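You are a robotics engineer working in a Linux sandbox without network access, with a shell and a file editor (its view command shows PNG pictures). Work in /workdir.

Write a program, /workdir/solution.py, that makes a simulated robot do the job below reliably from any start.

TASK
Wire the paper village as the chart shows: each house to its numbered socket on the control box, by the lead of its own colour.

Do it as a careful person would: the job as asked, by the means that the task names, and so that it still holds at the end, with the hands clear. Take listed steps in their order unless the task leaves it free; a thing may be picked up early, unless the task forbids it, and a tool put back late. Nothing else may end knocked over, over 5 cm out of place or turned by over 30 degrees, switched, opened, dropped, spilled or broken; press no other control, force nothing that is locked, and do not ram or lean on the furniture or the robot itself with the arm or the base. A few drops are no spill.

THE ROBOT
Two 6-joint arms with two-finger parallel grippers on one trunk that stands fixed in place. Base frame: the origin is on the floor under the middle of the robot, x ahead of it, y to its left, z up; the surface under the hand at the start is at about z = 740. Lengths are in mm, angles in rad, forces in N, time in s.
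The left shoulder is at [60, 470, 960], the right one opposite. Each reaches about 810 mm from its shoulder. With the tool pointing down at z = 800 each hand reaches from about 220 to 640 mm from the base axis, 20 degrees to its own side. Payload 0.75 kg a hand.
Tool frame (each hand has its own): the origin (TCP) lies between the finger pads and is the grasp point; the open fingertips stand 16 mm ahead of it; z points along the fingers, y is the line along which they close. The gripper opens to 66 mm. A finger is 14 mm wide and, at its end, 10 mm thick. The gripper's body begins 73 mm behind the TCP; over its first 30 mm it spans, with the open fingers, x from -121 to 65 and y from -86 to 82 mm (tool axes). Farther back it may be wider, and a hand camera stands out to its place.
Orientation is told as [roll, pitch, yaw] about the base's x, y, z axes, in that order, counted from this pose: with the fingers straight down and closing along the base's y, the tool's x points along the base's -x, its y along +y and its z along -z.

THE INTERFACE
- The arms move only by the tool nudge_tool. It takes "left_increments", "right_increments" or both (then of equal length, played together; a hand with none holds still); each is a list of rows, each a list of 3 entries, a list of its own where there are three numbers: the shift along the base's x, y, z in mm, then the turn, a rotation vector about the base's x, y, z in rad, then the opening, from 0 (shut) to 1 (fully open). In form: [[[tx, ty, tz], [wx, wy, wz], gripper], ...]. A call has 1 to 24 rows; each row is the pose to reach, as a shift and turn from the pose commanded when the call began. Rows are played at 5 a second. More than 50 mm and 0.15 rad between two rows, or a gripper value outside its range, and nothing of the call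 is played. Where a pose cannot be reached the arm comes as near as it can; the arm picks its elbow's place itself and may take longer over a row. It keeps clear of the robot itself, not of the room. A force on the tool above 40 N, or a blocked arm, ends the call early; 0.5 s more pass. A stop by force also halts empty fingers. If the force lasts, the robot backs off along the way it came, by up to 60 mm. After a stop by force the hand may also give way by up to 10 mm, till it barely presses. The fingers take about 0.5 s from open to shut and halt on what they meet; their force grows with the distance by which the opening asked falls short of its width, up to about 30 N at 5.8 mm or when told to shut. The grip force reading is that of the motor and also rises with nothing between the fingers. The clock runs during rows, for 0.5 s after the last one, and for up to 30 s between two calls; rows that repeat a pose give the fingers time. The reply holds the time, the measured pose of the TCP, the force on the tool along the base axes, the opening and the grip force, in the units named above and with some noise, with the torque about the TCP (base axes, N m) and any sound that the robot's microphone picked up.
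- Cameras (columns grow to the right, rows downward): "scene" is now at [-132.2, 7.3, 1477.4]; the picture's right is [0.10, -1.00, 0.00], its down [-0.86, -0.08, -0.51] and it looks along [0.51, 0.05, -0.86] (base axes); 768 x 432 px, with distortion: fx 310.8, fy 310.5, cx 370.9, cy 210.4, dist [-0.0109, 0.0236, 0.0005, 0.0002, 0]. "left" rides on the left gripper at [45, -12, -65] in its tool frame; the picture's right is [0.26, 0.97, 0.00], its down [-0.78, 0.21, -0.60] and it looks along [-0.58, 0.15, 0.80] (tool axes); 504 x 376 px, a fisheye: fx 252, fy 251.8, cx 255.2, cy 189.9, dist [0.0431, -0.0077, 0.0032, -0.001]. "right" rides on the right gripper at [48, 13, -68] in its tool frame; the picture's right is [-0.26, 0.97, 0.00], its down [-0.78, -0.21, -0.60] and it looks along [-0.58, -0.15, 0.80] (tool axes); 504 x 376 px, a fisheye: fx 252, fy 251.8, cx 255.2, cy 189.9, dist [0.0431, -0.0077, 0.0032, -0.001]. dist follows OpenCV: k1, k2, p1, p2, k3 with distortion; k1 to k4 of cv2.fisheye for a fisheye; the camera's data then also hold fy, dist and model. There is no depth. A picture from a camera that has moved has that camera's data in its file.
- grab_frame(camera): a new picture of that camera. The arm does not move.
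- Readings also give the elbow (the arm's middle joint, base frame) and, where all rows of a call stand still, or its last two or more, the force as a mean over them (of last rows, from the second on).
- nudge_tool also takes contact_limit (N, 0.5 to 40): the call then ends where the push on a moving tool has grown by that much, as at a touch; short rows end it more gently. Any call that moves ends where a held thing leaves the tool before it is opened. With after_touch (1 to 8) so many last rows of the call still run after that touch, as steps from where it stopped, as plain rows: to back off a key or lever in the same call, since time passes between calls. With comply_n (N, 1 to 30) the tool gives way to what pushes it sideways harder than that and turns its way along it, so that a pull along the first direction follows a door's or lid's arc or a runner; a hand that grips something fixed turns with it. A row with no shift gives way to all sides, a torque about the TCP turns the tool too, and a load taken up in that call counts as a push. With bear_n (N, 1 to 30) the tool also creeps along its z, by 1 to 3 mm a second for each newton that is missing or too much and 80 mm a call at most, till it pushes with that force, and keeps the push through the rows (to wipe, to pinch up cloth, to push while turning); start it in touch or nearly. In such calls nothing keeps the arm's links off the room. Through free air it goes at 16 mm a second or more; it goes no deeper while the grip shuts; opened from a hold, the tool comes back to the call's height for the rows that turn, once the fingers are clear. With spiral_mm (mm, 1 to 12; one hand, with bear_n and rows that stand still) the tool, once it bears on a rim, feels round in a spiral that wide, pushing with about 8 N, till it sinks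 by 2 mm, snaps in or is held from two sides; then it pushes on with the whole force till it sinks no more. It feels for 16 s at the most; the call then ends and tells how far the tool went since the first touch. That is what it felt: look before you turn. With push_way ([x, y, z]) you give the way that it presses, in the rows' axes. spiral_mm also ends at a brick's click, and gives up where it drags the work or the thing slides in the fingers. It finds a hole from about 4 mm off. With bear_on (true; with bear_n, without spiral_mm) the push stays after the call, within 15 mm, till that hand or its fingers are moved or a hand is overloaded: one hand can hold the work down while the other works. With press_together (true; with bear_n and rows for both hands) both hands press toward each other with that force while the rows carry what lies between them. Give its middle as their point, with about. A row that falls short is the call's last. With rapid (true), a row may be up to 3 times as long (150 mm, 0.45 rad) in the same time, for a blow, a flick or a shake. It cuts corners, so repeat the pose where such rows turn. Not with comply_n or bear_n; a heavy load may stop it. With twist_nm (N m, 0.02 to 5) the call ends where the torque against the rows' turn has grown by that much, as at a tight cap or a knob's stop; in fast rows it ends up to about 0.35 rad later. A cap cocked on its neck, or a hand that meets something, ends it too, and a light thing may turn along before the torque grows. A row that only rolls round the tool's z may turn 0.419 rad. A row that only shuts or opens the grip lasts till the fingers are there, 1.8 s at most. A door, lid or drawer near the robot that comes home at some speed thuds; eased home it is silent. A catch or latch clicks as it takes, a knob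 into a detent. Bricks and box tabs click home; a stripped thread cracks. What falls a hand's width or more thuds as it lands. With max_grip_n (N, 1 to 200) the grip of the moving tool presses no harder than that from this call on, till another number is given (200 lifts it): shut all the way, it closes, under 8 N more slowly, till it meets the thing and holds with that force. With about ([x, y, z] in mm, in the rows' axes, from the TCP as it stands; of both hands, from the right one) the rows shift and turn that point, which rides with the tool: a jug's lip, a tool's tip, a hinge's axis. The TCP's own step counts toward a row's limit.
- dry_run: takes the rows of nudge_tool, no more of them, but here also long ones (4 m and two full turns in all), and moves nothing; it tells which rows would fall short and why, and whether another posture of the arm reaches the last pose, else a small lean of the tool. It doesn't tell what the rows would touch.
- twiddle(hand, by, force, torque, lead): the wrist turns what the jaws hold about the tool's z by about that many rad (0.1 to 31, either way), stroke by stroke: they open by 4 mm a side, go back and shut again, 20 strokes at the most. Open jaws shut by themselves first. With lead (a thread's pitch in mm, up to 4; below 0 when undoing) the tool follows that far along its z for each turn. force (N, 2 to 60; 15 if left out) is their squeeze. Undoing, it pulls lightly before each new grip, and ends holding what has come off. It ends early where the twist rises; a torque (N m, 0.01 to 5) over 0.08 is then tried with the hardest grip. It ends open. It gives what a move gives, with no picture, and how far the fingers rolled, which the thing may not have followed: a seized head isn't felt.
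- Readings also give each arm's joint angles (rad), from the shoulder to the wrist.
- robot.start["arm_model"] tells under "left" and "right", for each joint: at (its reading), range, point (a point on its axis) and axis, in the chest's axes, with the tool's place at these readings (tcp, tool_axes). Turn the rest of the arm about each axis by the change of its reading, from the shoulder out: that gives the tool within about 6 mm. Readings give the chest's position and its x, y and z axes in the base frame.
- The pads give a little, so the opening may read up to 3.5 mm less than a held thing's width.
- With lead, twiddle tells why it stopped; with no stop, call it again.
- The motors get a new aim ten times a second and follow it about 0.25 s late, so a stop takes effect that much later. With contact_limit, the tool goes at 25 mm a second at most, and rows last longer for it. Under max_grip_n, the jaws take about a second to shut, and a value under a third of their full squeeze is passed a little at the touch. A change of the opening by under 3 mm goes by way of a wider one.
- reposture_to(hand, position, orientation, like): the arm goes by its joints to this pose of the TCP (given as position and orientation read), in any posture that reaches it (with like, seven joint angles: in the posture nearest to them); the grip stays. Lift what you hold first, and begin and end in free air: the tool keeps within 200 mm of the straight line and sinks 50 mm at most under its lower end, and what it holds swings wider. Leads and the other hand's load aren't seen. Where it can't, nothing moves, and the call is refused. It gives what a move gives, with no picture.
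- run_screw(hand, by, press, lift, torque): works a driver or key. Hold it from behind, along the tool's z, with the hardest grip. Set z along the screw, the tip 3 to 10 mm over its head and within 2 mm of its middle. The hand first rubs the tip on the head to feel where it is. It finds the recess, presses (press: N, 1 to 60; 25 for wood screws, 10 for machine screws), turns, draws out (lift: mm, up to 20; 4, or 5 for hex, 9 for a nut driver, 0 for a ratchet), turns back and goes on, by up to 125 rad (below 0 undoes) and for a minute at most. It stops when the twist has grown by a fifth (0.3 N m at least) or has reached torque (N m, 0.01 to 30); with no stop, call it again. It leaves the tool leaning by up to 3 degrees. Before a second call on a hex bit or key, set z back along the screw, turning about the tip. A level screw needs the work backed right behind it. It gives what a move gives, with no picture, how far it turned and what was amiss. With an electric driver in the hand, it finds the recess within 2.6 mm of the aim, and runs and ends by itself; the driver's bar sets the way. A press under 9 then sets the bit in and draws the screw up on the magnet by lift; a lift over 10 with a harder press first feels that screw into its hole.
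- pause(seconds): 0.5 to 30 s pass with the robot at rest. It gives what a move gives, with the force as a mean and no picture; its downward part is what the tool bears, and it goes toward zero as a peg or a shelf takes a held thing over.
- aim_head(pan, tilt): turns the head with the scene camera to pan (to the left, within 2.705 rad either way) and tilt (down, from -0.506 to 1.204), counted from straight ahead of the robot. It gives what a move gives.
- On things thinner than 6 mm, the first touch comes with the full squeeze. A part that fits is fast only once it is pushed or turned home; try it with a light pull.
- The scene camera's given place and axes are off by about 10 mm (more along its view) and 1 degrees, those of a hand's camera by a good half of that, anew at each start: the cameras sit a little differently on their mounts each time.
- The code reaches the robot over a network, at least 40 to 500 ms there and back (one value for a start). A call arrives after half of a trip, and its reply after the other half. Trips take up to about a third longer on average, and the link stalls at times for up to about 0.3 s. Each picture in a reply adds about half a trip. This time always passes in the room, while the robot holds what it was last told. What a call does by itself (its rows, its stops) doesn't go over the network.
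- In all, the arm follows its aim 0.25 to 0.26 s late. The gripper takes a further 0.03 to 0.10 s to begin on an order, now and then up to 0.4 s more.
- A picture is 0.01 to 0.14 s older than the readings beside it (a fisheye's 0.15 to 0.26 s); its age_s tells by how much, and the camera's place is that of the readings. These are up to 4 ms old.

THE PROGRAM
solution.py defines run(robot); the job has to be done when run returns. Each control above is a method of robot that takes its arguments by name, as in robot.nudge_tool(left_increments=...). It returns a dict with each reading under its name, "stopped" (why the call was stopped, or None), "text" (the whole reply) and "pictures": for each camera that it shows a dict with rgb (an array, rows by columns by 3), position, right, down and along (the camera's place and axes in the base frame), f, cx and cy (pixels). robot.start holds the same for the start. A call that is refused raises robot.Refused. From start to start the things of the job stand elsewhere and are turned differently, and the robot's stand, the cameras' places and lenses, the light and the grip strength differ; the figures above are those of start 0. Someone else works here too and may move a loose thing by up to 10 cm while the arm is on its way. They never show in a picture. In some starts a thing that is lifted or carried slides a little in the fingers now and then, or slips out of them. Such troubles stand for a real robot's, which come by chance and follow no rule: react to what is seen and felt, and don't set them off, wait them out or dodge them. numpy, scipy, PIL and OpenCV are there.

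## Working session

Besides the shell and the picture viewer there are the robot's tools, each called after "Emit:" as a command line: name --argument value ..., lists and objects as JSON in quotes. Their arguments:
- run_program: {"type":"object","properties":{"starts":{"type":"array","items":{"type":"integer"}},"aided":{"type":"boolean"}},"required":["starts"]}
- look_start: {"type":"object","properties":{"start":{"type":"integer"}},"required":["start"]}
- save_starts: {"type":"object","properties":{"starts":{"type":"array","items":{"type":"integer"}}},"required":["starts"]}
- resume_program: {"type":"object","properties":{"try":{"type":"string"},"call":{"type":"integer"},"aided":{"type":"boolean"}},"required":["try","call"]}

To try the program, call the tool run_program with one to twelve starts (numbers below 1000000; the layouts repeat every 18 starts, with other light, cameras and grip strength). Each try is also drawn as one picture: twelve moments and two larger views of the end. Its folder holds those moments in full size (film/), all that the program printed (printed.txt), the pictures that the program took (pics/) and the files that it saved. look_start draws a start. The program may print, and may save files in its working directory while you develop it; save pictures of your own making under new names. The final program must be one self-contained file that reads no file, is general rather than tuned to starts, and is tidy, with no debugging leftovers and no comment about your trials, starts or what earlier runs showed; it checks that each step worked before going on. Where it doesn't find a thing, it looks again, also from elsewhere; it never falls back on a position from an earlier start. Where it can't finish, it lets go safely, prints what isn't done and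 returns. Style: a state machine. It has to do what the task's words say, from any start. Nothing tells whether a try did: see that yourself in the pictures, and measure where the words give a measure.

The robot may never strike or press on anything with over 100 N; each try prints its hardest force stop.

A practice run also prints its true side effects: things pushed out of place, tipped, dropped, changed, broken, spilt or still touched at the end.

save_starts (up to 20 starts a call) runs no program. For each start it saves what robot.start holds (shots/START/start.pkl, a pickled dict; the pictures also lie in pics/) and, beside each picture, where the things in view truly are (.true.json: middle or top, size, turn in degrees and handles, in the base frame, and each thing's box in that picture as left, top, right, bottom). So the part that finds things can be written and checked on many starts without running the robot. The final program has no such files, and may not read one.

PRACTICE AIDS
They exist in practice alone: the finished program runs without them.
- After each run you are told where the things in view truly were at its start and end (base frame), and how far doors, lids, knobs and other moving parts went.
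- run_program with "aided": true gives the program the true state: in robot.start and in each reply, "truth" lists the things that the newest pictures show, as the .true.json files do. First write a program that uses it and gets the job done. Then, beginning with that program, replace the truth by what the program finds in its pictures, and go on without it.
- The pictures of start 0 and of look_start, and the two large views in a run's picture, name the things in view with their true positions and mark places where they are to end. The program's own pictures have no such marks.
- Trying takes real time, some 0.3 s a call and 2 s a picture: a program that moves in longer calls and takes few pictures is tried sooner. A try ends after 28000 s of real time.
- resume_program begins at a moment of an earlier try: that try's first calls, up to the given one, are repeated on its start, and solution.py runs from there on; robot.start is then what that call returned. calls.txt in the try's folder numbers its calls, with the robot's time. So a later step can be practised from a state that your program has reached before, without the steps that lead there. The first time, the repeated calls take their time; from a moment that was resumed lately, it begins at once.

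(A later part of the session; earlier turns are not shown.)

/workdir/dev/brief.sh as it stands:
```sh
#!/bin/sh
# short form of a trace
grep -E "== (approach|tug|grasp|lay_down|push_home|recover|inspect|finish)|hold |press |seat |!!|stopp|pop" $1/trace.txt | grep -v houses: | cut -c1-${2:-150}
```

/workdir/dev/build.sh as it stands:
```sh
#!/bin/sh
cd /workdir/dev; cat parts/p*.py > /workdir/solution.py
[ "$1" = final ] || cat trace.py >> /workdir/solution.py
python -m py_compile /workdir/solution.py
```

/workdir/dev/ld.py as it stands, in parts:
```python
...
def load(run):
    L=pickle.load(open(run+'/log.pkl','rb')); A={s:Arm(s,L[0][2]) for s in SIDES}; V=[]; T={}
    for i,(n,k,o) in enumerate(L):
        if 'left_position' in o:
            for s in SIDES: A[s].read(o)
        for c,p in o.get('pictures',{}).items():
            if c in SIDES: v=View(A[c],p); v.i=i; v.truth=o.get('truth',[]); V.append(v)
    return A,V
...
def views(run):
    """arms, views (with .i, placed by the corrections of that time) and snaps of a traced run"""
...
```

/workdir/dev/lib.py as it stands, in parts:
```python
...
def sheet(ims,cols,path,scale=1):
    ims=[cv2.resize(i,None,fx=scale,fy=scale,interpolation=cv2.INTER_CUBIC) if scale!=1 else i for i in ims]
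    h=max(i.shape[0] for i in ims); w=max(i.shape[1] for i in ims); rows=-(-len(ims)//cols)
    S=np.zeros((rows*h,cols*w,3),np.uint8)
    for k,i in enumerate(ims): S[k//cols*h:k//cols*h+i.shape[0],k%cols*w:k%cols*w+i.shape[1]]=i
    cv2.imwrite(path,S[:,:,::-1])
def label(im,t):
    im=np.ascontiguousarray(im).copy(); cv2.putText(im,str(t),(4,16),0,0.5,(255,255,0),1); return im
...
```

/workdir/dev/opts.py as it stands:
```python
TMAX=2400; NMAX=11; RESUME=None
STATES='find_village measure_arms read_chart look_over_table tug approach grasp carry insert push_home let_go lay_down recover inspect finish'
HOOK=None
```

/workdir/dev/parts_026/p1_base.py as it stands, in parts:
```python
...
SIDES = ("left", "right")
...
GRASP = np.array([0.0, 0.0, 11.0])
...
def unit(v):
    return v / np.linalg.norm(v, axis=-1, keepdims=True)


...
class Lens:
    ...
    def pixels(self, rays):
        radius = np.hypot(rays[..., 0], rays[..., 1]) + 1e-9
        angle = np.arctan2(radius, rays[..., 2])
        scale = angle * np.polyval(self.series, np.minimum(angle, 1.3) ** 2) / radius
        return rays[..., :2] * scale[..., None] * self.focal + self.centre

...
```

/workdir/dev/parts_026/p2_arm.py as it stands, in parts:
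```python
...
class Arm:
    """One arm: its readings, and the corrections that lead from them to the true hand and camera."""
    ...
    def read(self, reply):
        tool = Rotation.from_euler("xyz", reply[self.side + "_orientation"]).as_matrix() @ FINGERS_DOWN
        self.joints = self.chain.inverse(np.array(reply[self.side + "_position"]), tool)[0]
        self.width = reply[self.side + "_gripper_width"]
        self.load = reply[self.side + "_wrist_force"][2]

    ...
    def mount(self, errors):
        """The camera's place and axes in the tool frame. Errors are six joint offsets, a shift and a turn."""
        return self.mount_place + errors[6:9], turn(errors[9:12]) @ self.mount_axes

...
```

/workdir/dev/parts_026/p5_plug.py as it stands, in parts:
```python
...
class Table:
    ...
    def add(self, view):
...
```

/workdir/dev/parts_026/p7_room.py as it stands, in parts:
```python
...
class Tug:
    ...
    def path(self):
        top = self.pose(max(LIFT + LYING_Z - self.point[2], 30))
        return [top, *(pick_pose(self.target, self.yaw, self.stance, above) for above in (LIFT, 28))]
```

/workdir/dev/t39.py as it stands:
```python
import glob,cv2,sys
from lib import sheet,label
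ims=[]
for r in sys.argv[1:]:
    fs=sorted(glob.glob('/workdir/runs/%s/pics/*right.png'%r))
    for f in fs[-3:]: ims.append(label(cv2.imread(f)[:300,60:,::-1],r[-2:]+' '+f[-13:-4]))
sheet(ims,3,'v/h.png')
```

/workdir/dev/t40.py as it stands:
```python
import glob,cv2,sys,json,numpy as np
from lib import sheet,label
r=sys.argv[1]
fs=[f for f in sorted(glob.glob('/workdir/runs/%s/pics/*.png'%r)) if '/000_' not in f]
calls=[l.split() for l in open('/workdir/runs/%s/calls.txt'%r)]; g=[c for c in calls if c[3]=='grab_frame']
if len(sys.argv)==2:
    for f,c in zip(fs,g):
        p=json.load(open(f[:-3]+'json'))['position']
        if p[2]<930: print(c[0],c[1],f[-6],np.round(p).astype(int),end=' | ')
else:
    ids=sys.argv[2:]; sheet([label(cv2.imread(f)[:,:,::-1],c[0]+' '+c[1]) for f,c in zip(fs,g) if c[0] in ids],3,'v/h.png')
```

```bash
cd /workdir/dev; ls ../runs/026_start89/pics | grep png | sort -n | tail -3; sed -i "s#sorted(glob.glob('/workdir/runs/%s/pics/\*.png'%r))#sorted(glob.glob('/workdir/runs/%s/pics/*.png'%r),key=lambda f:int(f.split('/')[-1].split('_')[0]))#" t40.py; sed -i "s#fs=sorted(glob.glob('/workdir/runs/%s/pics/\*right.png'%r))#fs=sorted(glob.glob('/workdir/runs/%s/pics/*right.png'%r),key=lambda f:int(f.split('/')[-1].split('_')[0]))#" t39.py; python t40.py 026_start89 | cut -c1-2300
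```

```text
1310_right.png
1312_right.png
1317_right.png
5 5.2 f [270  90 928] | 8 14.0 f [272 222 903] | 9 14.2 h [ 282 -318  907] | 11 19.1 f [283  83 877] | 12 19.4 h [ 300 -184  882] | 14 23.1 f [306 134 884] | 15 23.4 h [ 328 -240  884] | 33 71.9 h [432 -19 860] | 47 103.7 h [ 355 -324  844] | 52 110.3 h [ 360 -321  847] | 62 136.7 h [ 336 -326  842] | 67 144.0 h [ 340 -324  846] | 76 168.7 h [ 355 -347  842] | 81 175.7 h [ 361 -345  846] | 92 200.6 h [ 367 -349  843] | 97 207.8 h [ 371 -349  847] | 111 240.9 h [ 339 -317  846] | 116 247.5 h [ 346 -314  847] | 130 279.2 h [ 361 -301  844] | 135 286.0 h [ 367 -301  846] | 144 311.2 h [ 341 -274  843] | 149 317.7 h [ 342 -275  846] | 158 341.9 h [ 331 -274  842] | 163 348.8 h [ 335 -272  846] | 172 375.8 h [ 298 -254  844] | 177 382.6 h [ 299 -253  847] | 186 408.1 h [ 288 -252  844] | 191 414.7 h [ 291 -250  847] | 201 440.0 h [ 292 -299  843] | 206 446.6 h [ 297 -296  847] | 217 472.5 h [ 290 -299  844] | 222 479.1 h [ 294 -296  846] | 235 515.1 h [ 286 -346  847] | 241 523.0 h [ 292 -346  848] | 251 549.4 h [ 290 -348  844] | 256 556.1 h [ 292 -348  848] | 269 591.5 h [ 321 -234  844] | 274 598.5 h [ 326 -231  847] | 283 621.8 h [ 293 -259  844] | 288 629.0 h [ 296 -258  847] | 298 655.4 h [ 323 -286  843] | 303 662.5 h [ 329 -282  848] | 312 686.5 h [ 325 -285  843] | 317 693.4 h [ 331 -283  847] | 326 716.9 h [ 329 -235  842] | 331 723.9 h [ 332 -232  846] | 344 753.5 h [ 328 -235  844] | 349 760.5 h [ 332 -233  845] | 362 792.6 h [ 284 -229  844] | 367 799.5 h [ 289 -228  846] | 376 821.4 h [ 277 -231  842] | 383 830.1 h [ 281 -227  853] | 393 855.8 f [388  -4 840] | 398 862.9 f [391  -6 847] | 401 870.2 f [345  25 827] | 408 881.3 f [369  23 861] | 414 892.1 h [ 281 -231  844] | 421 901.7 h [ 291 -229  859] |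 430 919.2 h [ 280 -216  842] | 435 926.2 h [ 288 -211  846] | 448 950.8 h [ 321 -208  850] | 454 959.1 h [ 327 -210  851] | 467 985.2 h [ 331 -202  850] | 472 992.3 h [ 336 -199  851] | 481 1010.8 h [ 341 -183  848] | 487 1018.8 h [ 344 -178  852] | 496 1037.7 h [ 356 -164  841] | 503 1047.1 h [ 352 -160  852] | 513 1068.3 h [ 353 -139  840] | 518 1075.5 h [ 355 -136  844] | 528 1097.3 h [ 350 -142  841] | 533 1104.5 h [ 352 -138  843] | 552 1141.0 h [340 -59 838] | 557 1147.8 h [344 -56 842] | 560 1154.7 h [ 359 -241  830] | 570 1176.7 h [ 233 -101  
```

```bash
cd /workdir/dev; python t40.py 026_start89 47 52 67 81 116 135 177 274 349
```

```text
(no output)
```

View /workdir/dev/v/h.png

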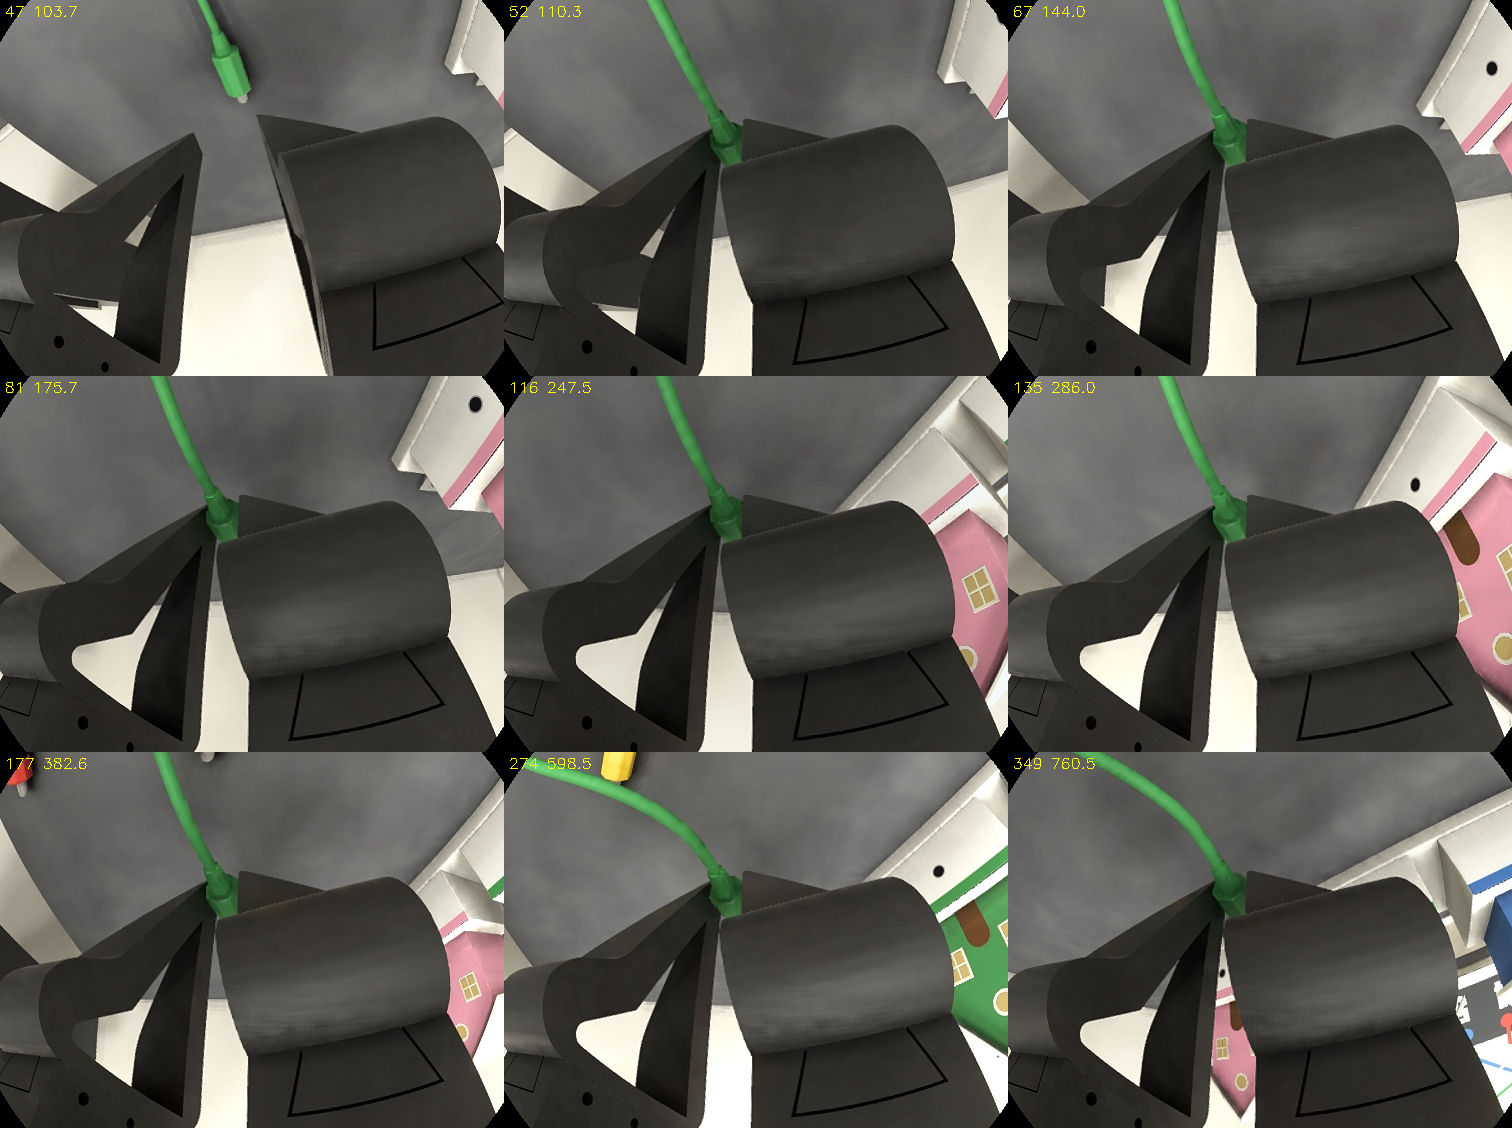

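```bash
cd /workdir/dev; cat > t49.py <<'E'
from ld import *
import re,os,json
rows=[]
for run in sorted(glob.glob('/workdir/runs/0[12]*_start*')):
    if not os.path.exists(run+'/snaps.pkl') or int(run.split('/')[-1][:3])<18: continue
    S=pickle.load(open(run+'/snaps.pkl','rb')); L=pickle.load(open(run+'/log.pkl','rb'))
    if len(S)<6 or L[0][2]['time']>0: continue
    st=int(run.split('start')[1])
    A={s:Arm(s,L[0][2]) for s in SIDES}
    tr=open(run+'/trace.txt').read().split('\n'); lk={'left':[],'right':[]}; ids={'left':[],'right':[]}
    for l in tr:
        m=re.match(r'(\d+) t\d+ +hold .* L(-?[\d.]+)',l)
        if m and L[int(m[1])][0]=='grab_frame': s=L[int(m[1])][1]['camera']; lk[s].append(float(m[2])); ids[s].append(int(m[1]))
    for k,s in enumerate(SIDES):
        if lk[s]: rows.append((st,run.split('/')[-1],s,A[s].mount_place,A[s].mount(S[-1][3][k])[0],np.median(lk[s]),ids[s]))
pickle.dump(rows,open('mounts.pkl','wb'))
seen=set()
for r in sorted(rows,key=lambda r:r[5]):
    if (r[0],r[2]) in seen: continue
    seen.add((r[0],r[2]))
    if len(seen)<12: print(r[1],r[2],r[3],r[4],'%.2f'%r[5],r[6][:4])
P=np.array([r[4]*[1,1 if r[2]=='right' else -1,1] for r in rows]); print(len(seen),P.mean(0),P.std(0),P.min(0),P.max(0))
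E
python t49.py
```

```text
020_start41 left [ 48.9 -11.6 -66.8] [ 48.9 -17.  -62.8] 0.51 [62, 65, 170, 173]
019_start31 right [ 46.7  12.6 -68. ] [ 49.8  21.  -62.5] 0.56 [74, 77, 96, 100]
018_start20 right [ 48.   11.8 -68.1] [ 53.5  21.9 -72.9] 0.56 [69, 72, 80, 102]
019_start33 left [ 46.8 -13.4 -67.3] [ 51.3 -19.5 -69.7] 0.57 [69, 131, 135, 153]
020_start41 right [ 45.9  12.5 -64.8] [ 57.8  13.3 -78.6] 0.59 [84, 88, 149, 152]
024_start39 left [ 48.8 -12.7 -67. ] [ 50.4 -11.9 -58.6] 0.59 [69, 72, 113, 117]
019_start29 left [ 46.9 -14.  -67.1] [ 55.   -8.8 -69.4] 0.59 [59, 62, 132, 136]
025_start66 left [ 47.9 -14.2 -66.9] [ 52.6  -9.6 -67.2] 0.59 [198, 201]
025_start70 left [ 47.1 -13.8 -67.1] [ 47.9 -18.2 -69.2] 0.60 [135, 138, 223, 226]
022_start57 left [ 48.  -13.9 -67.1] [ 41.  -17.6 -61.4] 0.61 [70, 73, 114, 117]
025_start69 left [ 46.5 -11.8 -67.2] [ 46.6 -18.8 -68.9] 0.61 [83, 155, 159, 187]
82 [ 47.9  12.7 -67.6] [5.7 3.6 6.4] [ 31.    5.1 -83. ] [ 58.3  21.9 -52.1]
```

```bash
cd /workdir/dev; ./build.sh; sed -i 's/TMAX=2400/TMAX=230/' opts.py; cat opts.py
```

```text
TMAX=230; NMAX=11; RESUME=None
STATES='find_village measure_arms read_chart look_over_table tug approach grasp carry insert push_home let_go lay_down recover inspect finish'
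HOOK=None
```

Emit:
run_program --starts '[89]' --aided true

```text
start 89: the program ran to its end; ended at 233 s after 118 calls; force stops 0; side effects: none; picture: runs/027_start89/film.png
truly, at the start (base frame, mm): green lead middle [360.0, -141.0, 743.0]; green plug middle [405.0, 117.0, 746.0], turned -20.0 degrees; green plug middle [345.0, -403.0, 746.0], turned -1.0 degrees; red lead middle [248.0, -27.0, 743.0]; red plug middle [271.0, 235.0, 746.0], turned -5.0 degrees; red plug middle [225.0, -288.0, 746.0], turned -5.0 degrees; pink lead middle [323.0, 63.0, 743.0]; pink plug middle [311.0, 323.0, 747.0], turned 2.0 degrees; pink plug middle [322.0, -196.0, 747.0], turned -12.0 degrees; yellow lead middle [329.0, -14.0, 743.0]; yellow plug middle [357.0, 247.0, 747.0], turned -4.0 degrees; yellow plug middle [311.0, -276.0, 747.0], turned -4.0 degrees; blue lead middle [422.0, 59.0, 743.0]; blue plug middle [415.0, 322.0, 746.0], turned 2.0 degrees; blue plug middle [428.0, -203.0, 746.0], turned 2.0 degrees
truly, at the end (base frame, mm): green lead middle [322.0, -102.0, 750.0]; green plug middle [458.0, 46.0, 774.0], turned -91.0 degrees; green plug middle [362.0, -206.0, 747.0], turned -38.0 degrees; red lead middle [248.0, -27.0, 743.0]; red plug middle [271.0, 235.0, 747.0], turned -5.0 degrees; red plug middle [225.0, -288.0, 747.0], turned -5.0 degrees; pink lead middle [323.0, 61.0, 743.0]; pink plug middle [310.0, 323.0, 747.0], turned 1.0 degrees; pink plug middle [323.0, -201.0, 747.0], turned -10.0 degrees; yellow lead middle [329.0, -14.0, 743.0]; yellow plug middle [357.0, 247.0, 747.0], turned -4.0 degrees; yellow plug middle [311.0, -276.0, 747.0], turned -4.0 degrees; blue lead middle [325.0, 98.0, 746.0];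 blue plug middle [417.0, 328.0, 747.0], turned -1.0 degrees; blue plug middle [318.0, -109.0, 750.0], turned -123.0 degrees; wiring chart middle [697.0, -121.0, 903.0], turned -91.0 degrees
53 green lead: plug didn't go in
118 cut [3]
118 rounds 6 t 233.2 cpu 57
```

```bash
cd /workdir/dev; ./brief.sh ../runs/027_start89 220; grep -m1 -A3 read_chart ../runs/027_start89/trace.txt | cut -c1-400; python - <<'E'
from ld import *
A,get,L,S=views('027_start89')
for k,s in enumerate(SIDES): print(s,A[s].mount_place,A[s].mount(S[-1][3][k])[0])
E
```

```text
30 t60 == tug right blue [414.6 -79.2 746.5] yaw 270 -> [253.4 -19.2] stance [5. 0.] cost 2.3 cpu 32
42 t91 == approach right green hole 8 [ 340.6 -402.9  746.5] yaw -90 L0.66 stance [25.  0.] cost 20.5 cpu 37
45 t102 == grasp right green hole 8 [ 340.4 -402.4  746.5] yaw -91 L0.86 stance [25.  0.] cost 0.0 cpu 38
50 t108    hold [-4.4 -1.5 -4.4  0.2] lean 25 L0.48 holes [] (387,117,747|90) (347,-401,792|89)
53 t115    hold [-7.7 -1.  -2.6  0.2] lean 25 L0.44 holes [7] (384,111,747|90) (438,-259,773|90)
53 t115 !! green lead: plug didn't go in
53 t115 == lay_down  cpu 39
63 t134 == approach left green hole 3 [377.7 113.1 746.5] yaw 96 L0.67 stance [20.  0.] cost 13.7 cpu 46
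66 t146 == grasp left green hole 3 [380.2 113.7 746.5] yaw 96 L0.79 stance [20.  0.] cost 0.2 cpu 47
71 t152    hold [ 2.1  0.2 -1.4 -0.6] lean 19 L0.69 holes [] (385,112,790|90) (400,-212,747|86)
74 t160    hold [ 1.7  0.1 -1.8  0.2] lean 20 L0.61 holes [3] (427,49,770|90) (407,-232,748|85)
77 t165    press 3 gap 5.0 (0, 1)
78 t168    press 12.0 gap -3.3 (0, 1)
81 t171    seat 3 green gap 0.75 (458,46,774|89) (408,-232,747|86)
87 t178 == approach right green hole 8 [ 405.6 -231.9  746.5] yaw 22 L0.69 stance [20. -5.] cost 5.5 cpu 51
90 t186 == grasp right green hole 8 [ 406.8 -232.9  746.5] yaw 23 L0.86 stance [20. -5.] cost 0.6 cpu 51
95 t192    hold [-8.9 -0.9 -2.   0.9] lean 21 L0.42 holes [] (458,46,774|89) (408,-229,794|87)
95 t192 == lay_down  cpu 52
102 t205 == approach right green hole 8 [ 363.9 -205.6  746.5] yaw 22 L0.67 stance [25. -5.] cost 8.4 cpu 54
104 t209 == grasp right green hole 8 [ 364.  -206.   746.5] yaw 24 L0.87 stance [25. -5.] cost 0.4 cpu 54
109 t216    hold [-5.5 -1.2 -3.6 -0.9] lean 24 L0.51 holes [] (458,46,774|89) (363,-202,795|87)
109 t216 == lay_down  cpu 55
116 t229 == approach right green hole 8 [ 360.7 -205.8  746.5] yaw 23 L0.68 stance [25. -5.] cost 8.6 cpu 57
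118 t233 !! cut [3]
118 t233 !! rounds 6 t 233.2 cpu 57
18 t28 == read_chart  cpu 9
18 t28 [463.4  11.6 740.    0.3] [(20, array([-2.6, -0.8,  0.7,  7.2,  1.7, -1. , -2.6, -0.8, -2.1, -1. , -0. , -0.7])), (19, array([ 0.5, -0.1,  0.3, -0.7,  0.6, -0.7, -8.4,  7. , -2.4, -0. , -0.6, -0.2]))]
18 t28 !! houses: red yellow blue green pink - sockets 1 to 5: yellow green pink red blue
18 t28 == look_over_table  cpu 13
left [ 48.2 -11.2 -66.8] [ 45.7 -11.2 -69.2]
right [ 47.8  13.2 -68.3] [ 39.5  20.2 -70.7]
```

```bash
cd /workdir/dev; python t49.py >/dev/null; cat > t50.py <<'E'
from ld import *
rows=pickle.load(open('mounts.pkl','rb'))
U={}
for r in rows: U[r[0],r[2]]=r
R=sorted(U.values(),key=lambda r:r[4][0]-1.0*abs(r[4][1]))
pick=R[:8]+R[len(R)//2:len(R)//2+2]+R[-2:]
ims=[]
for r in pick:
    A,get,L,S=views(r[1]); v=get(r[6][0]); im=v.rgb.astype(np.uint8)
    im=(255*(im/255.)**0.6).astype(np.uint8)
    c=v.arm.lens.pixels((GRASP-r[4])@v.arm.mount(v.arm.errors)[1]).astype(int)
    x0,y0=c[0]-60,c[1]-45
    ims.append(label(cv2.resize(im[y0:y0+120,x0:x0+120],None,fx=3,fy=3,interpolation=cv2.INTER_CUBIC),'%s %s %d,%d,%d'%(r[0],r[2][0],*r[4])))
    print(r[1],r[2],r[6][0],r[4],x0,y0,'%.2f'%r[5])
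sheet(ims,4,'v/h.png')
E
python t50.py
```

```text
027_start89 right 50 [ 39.5  20.2 -70.7] 168 104 0.46Traceback (most recent call last):
  File "/workdir/dev/t50.py", line 9, in <module>
    A,get,L,S=views(r[1]); v=get(r[6][0]); im=v.rgb.astype(np.uint8)
                             ~~~^^^^^^^^^
  File "/workdir/dev/ld.py", line 20, in get
    n,k,o=L[i]; side=side or k['camera']; p=dict(o['pictures'][side]); p['rgb']=cv2.imread(F[i] if i else run+'/pics/000_%s.png'%side)[:,:,::-1]
                                                                                           ~^^^
KeyError: 78
```

View /workdir/dev/v/h.png

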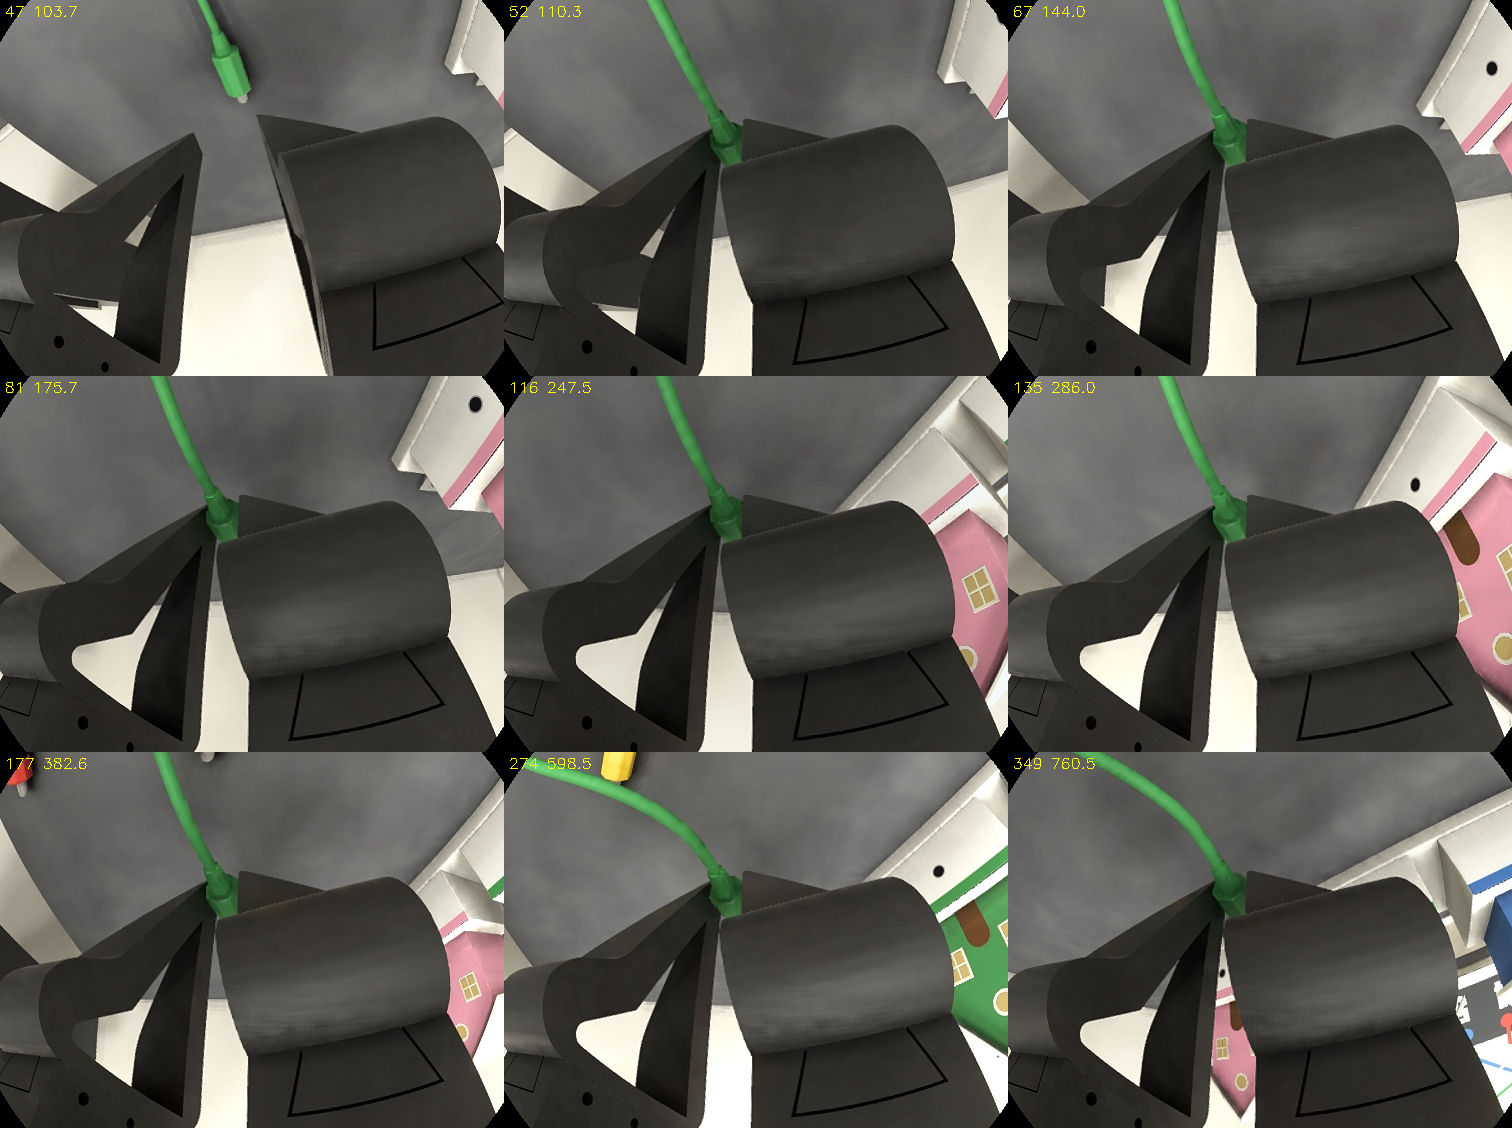

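```bash
cd /workdir/dev; sed -i "s/    st=int(run.split('start')\[1\])/    st=int(run.split('start')[1])\n    if len(glob.glob(run+'\/pics\/*.png'))<sum(l[0]=='grab_frame' for l in L): continue/" t49.py; python t49.py | tail -1; python t50.py
```

```text
38 [ 46.5  12.  -66.5] [5.6 3.4 4.8] [ 31.    5.1 -75.4] [ 58.3  20.2 -56.6]
027_start89 right 50 [ 39.5  20.2 -70.7] 168 104 0.46
025_start69 right 62 [ 31.   10.3 -56.6] 191 96 0.69
025_start73 right 70 [ 41.2  16.1 -61.5] 179 120 0.72
025_start72 right 53 [ 40.8  14.2 -68. ] 185 110 0.74
024_start44 right 151 [ 39.5  12.8 -59.1] 190 117 0.73
025_start71 left 71 [ 40.2 -12.8 -59.1] 200 121 0.72
025_start75 left 69 [ 41.1 -13.6 -59.3] 200 122 0.71
025_start69 left 83 [ 46.6 -18.8 -68.9] 209 123 0.61
025_start73 left 49 [ 46.9 -10.5 -65.9] 188 123 0.66
025_start66 right 49 [ 41.5   5.1 -69.2] 209 102 0.71
024_start38 left 62 [ 56.   -6.8 -71.4] 171 132 0.65
025_start77 left 53 [ 58.3  -7.7 -75.4] 179 133 0.64
```

View /workdir/dev/v/h.png

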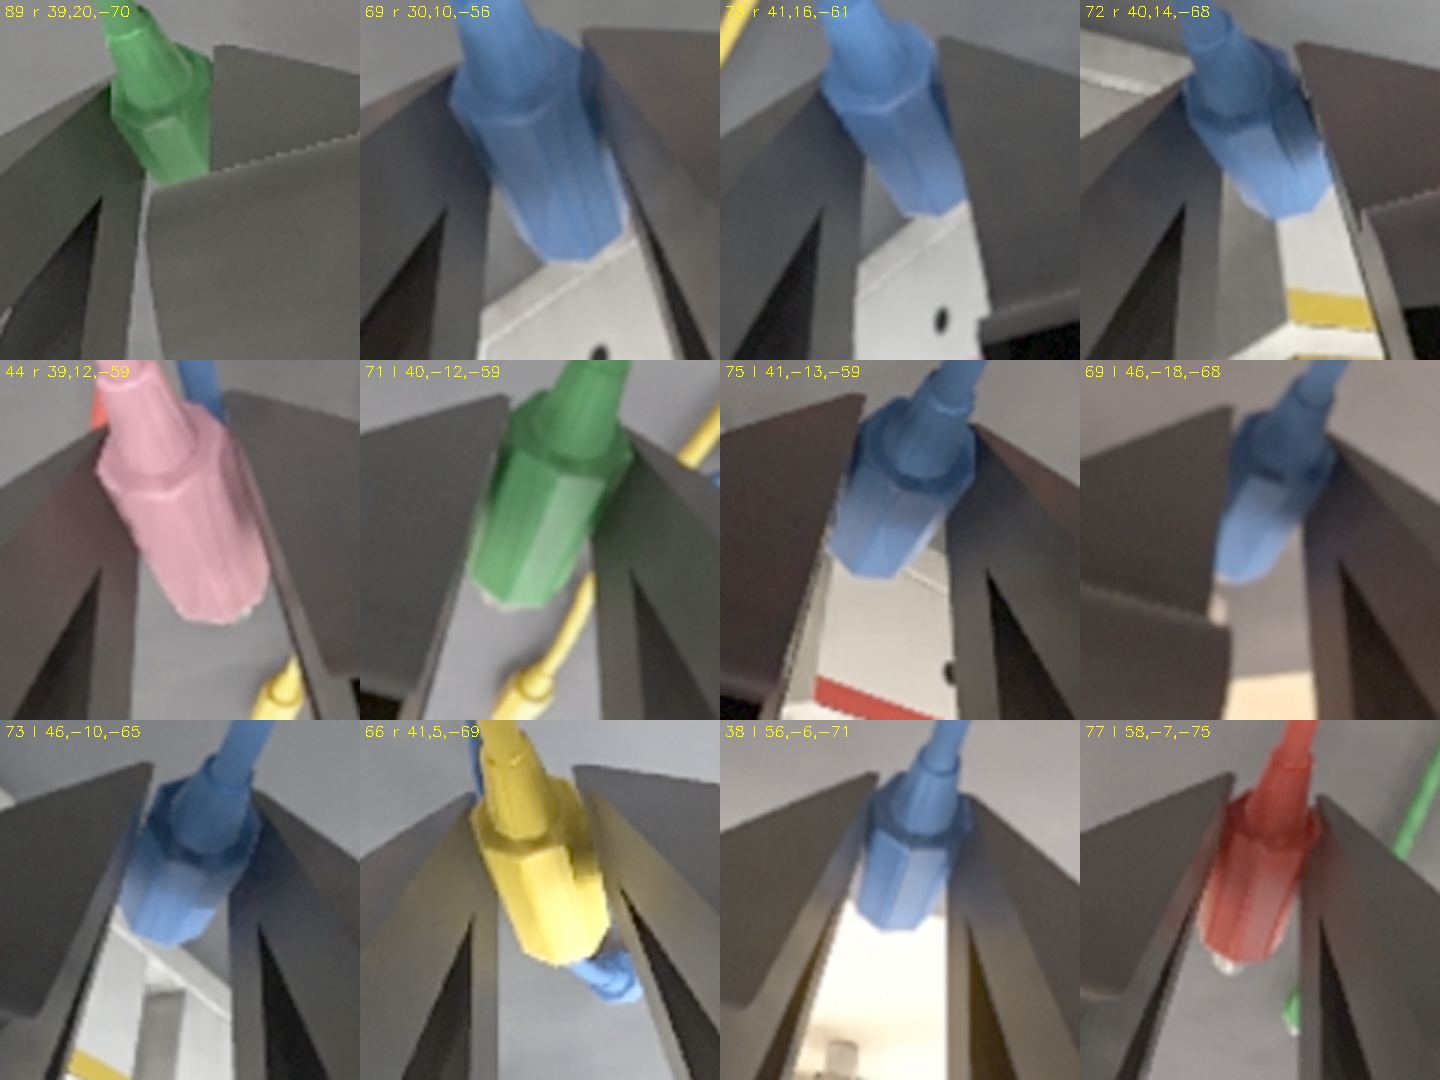

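```bash
cd /workdir/dev; cat > t51.py <<'E'
from ld import *
rows=pickle.load(open('mounts.pkl','rb'))
U={}
for r in rows: U[r[0],r[2]]=r
R=sorted(U.values(),key=lambda r:-abs(r[4][1]))[:12]
ims=[]
for r in R:
    A,get,L,S=views(r[1]); i=r[6][1]; v=get(i); im=v.rgb.astype(np.uint8)
    im=(255*(im/255.)**0.5).astype(np.uint8)
    x0,y0=(150,100)
    w=[l[2][r[2]+'_gripper_width'] for l in L[:i] if 'left_position' in l[2]][-1]
    c=cv2.resize(im[y0:y0+200,x0:x0+200],None,fx=2,fy=2,interpolation=cv2.INTER_CUBIC)
    ims.append(label(c,'%s %s %d,%d,%d'%(r[0],r[2][0],*r[4])))
    print(r[1],r[2],i,r[4],w)
sheet(ims,4,'v/h.png')
E
python t51.py
```

```text
027_start89 right 53 [ 39.5  20.2 -70.7] 11.6
025_start69 left 155 [ 46.6 -18.8 -68.9] 11.6
025_start70 left 138 [ 47.9 -18.2 -69.2] 11.4
025_start73 right 73 [ 41.2  16.1 -61.5] 11.0
024_start36 left 148 [ 46.6 -16.1 -75.2] 11.8
025_start70 right 159 [ 52.   15.6 -71.9] 11.7
025_start76 left 74 [ 50.8 -14.3 -68.9] 11.5
025_start77 right 33 [ 53.7  14.2 -74.9] 11.7
025_start71 right 53 [ 44.1  14.2 -66.3] 11.6
025_start72 right 56 [ 40.8  14.2 -68. ] 11.7
025_start67 right 76 [ 51.   14.2 -68.2] 11.8
025_start76 right 53 [ 46.5  14.1 -65.3] 11.6
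```

View /workdir/dev/v/h.png

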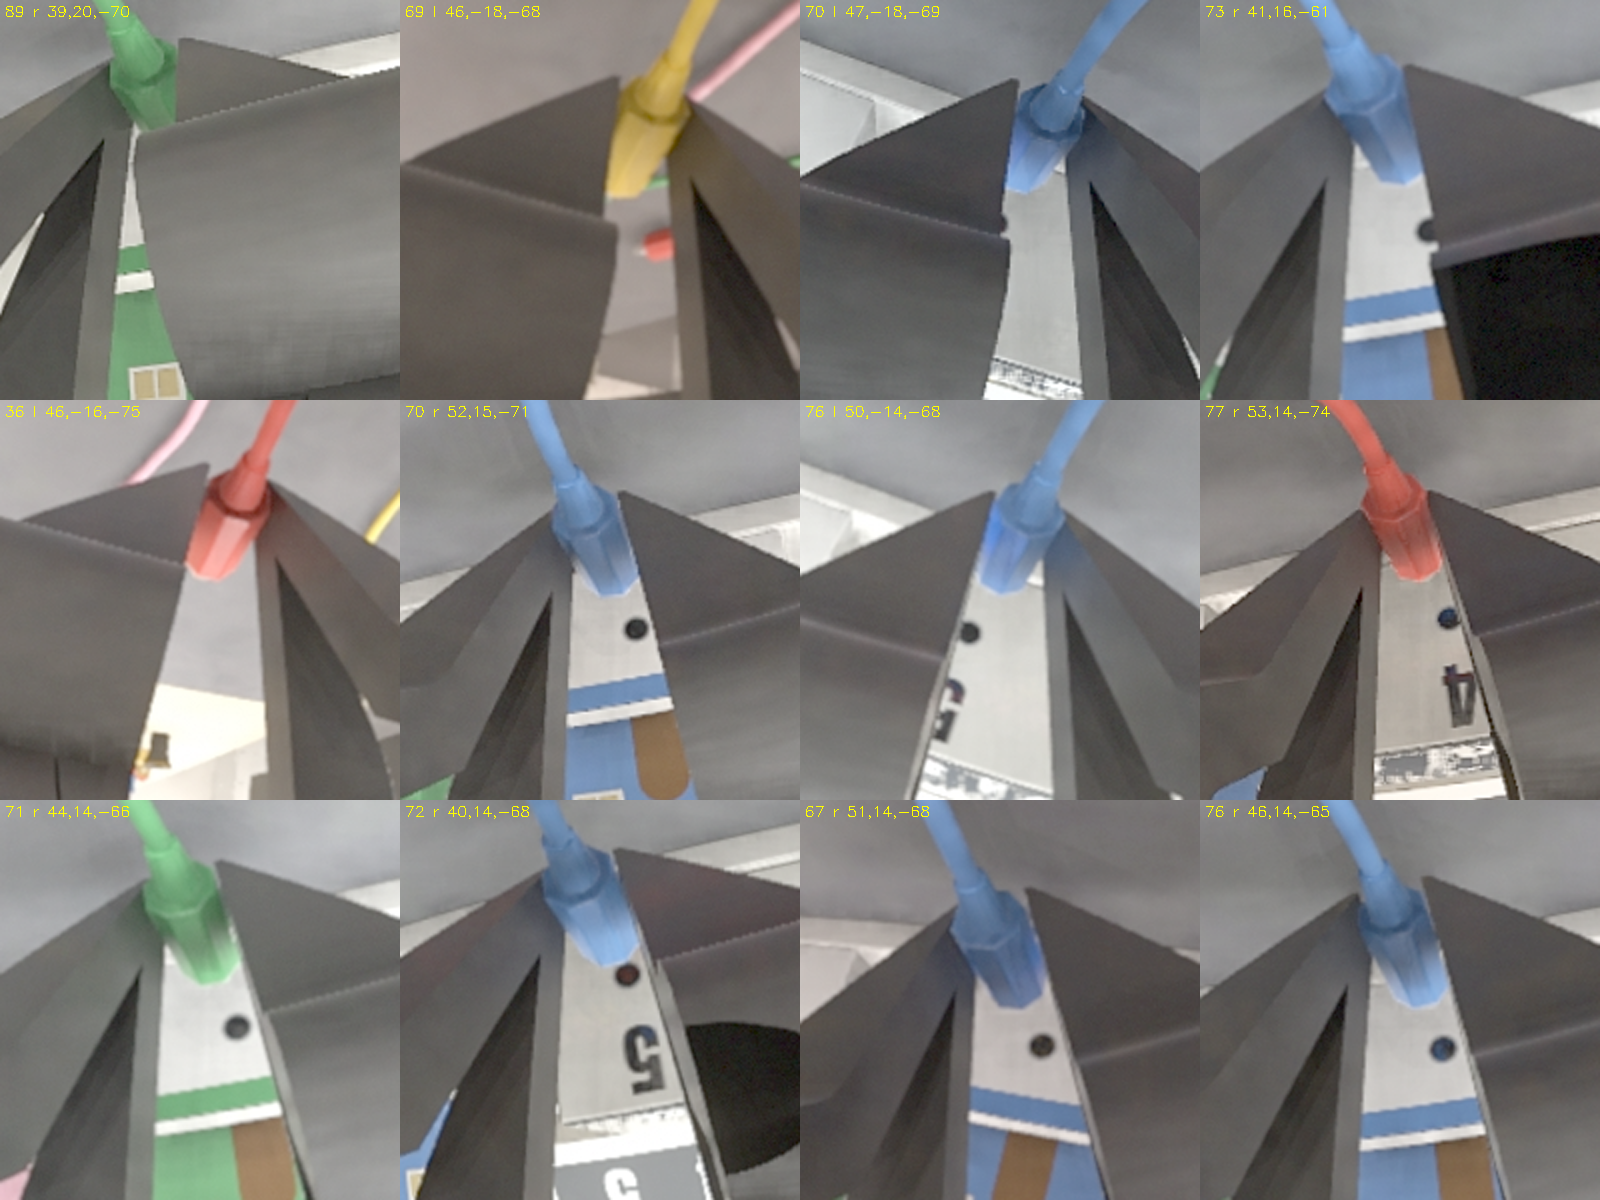

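```bash
cd /workdir/dev; cat > t52.py <<'E'
from ld import *
D=[('027_start89',53,(136,136),(400,66),(181,38),(175,120)),('025_start69',155,(216,227),(0,165),(218,76),(204,215)),('025_start70',138,(208,238),(0,182),(217,80),(201,215)),
('025_start73',73,(232,254),(400,208),(206,66),(238,245)),('024_start36',148,(185,166),(0,118),(208,64),(185,160)),('025_start70',159,(264,243),(400,202),(220,93),(252,215)),('025_start76',74,(140,262),(0,218),(194,93),(160,220)),
('025_start77',33,(278,238),(400,205),(228,90),(270,225)),('025_start71',53,(268,213),(400,172),(217,62),(258,190)),('025_start72',56,(260,160),(400,118),(216,49),(248,140)),('025_start67',76,(282,260),(400,222),(228,88),(268,220)),('025_start76',53,(280,262),(400,228),(224,77),(262,200))]
O=[]
for run,i,*px in D:
    A,get,L,S=views(run); v=get(i); p,ax=v.arm.mount(v.arm.errors); m=np.array([1,-v.arm.sign,1])
    rays=v.arm.lens.rays(np.array(px)/2+[150,100]-0.25)@ax.T
    O.append((p*m,rays*m))
def res(x,verbose=False):
    out=[]
    for p,R in O:
        c=np.array(x[:2]); r=[]
        for d in R[:2]:
            e=d[[0,2]]; n=np.linalg.norm(e); t=(c-p[[0,2]])@e/n**2; q=p+t*d
            r.append((np.linalg.norm(q[[0,2]]-c)-x[2])/t*252)
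            if len(r)==1: ry=(q[1]-x[3])/t*252; tt=t
        out+=r+[ry]
        if verbose: print(p,np.array(r+[ry]),'t %.1f'%tt)
    return np.array(out)
f=least_squares(res,[25,-55,8,15]); print(f.x); res(f.x,True)
def tip(x): return np.concatenate([np.cross(unit(x-p),R[2])*252 for p,R in O])
f=least_squares(tip,[8,6,16]); print(f.x,np.abs(f.fun).max()); T=f.x
def edge(x): return np.array([unit(np.cross(T-p,np.r_[x,-40]-p))@R[3]*252 for p,R in O])
f=least_squares(edge,[25,14]); print(f.x,f.fun)
E
python t52.py
```

```text
[ 11.5 -55.   17.3  12.6]
[ 39.5  20.1 -70.6] [-4.9  1.1 -2. ] t 28.4
[ 46.5  19.1 -68.8] [ 0.9  8.9 -0.1] t 33.9
[ 48.1  18.2 -69.4] [-2.   5.3 -2.9] t 35.9
[ 41.3  16.  -61.5] [-6.7 -2.  -2.3] t 25.8
[ 46.8  16.5 -75.6] [0.5 4.5 1.1] t 37.2
[ 52.   15.5 -71.9] [0.2 5.9 1. ] t 40.4
[ 50.8  14.5 -69. ] [-2.7  4.9  0.6] t 38.2
[ 53.6  14.4 -74.7] [-3.6 -0.   1.2] t 43.4
[ 44.   14.4 -66.2] [-2.7  3.8  2.3] t 29.9
[ 40.8  13.9 -67.8] [-3.9  1.1  0.3] t 27.2
[ 51.1  14.1 -68.1] [ 0.5  7.5 -0. ] t 37.9
[ 46.3  14.4 -65.2] [-7.5 -2.3  1.8] t 32.5
[ 8.4  6.7 16.2] 0.8517735963464628
[20.  12.2] [-0.1 -1.   0.9  0.5  0.3  0.7  2.3 -0.2 -1.4  0.6 -0.6 -1.9]
```

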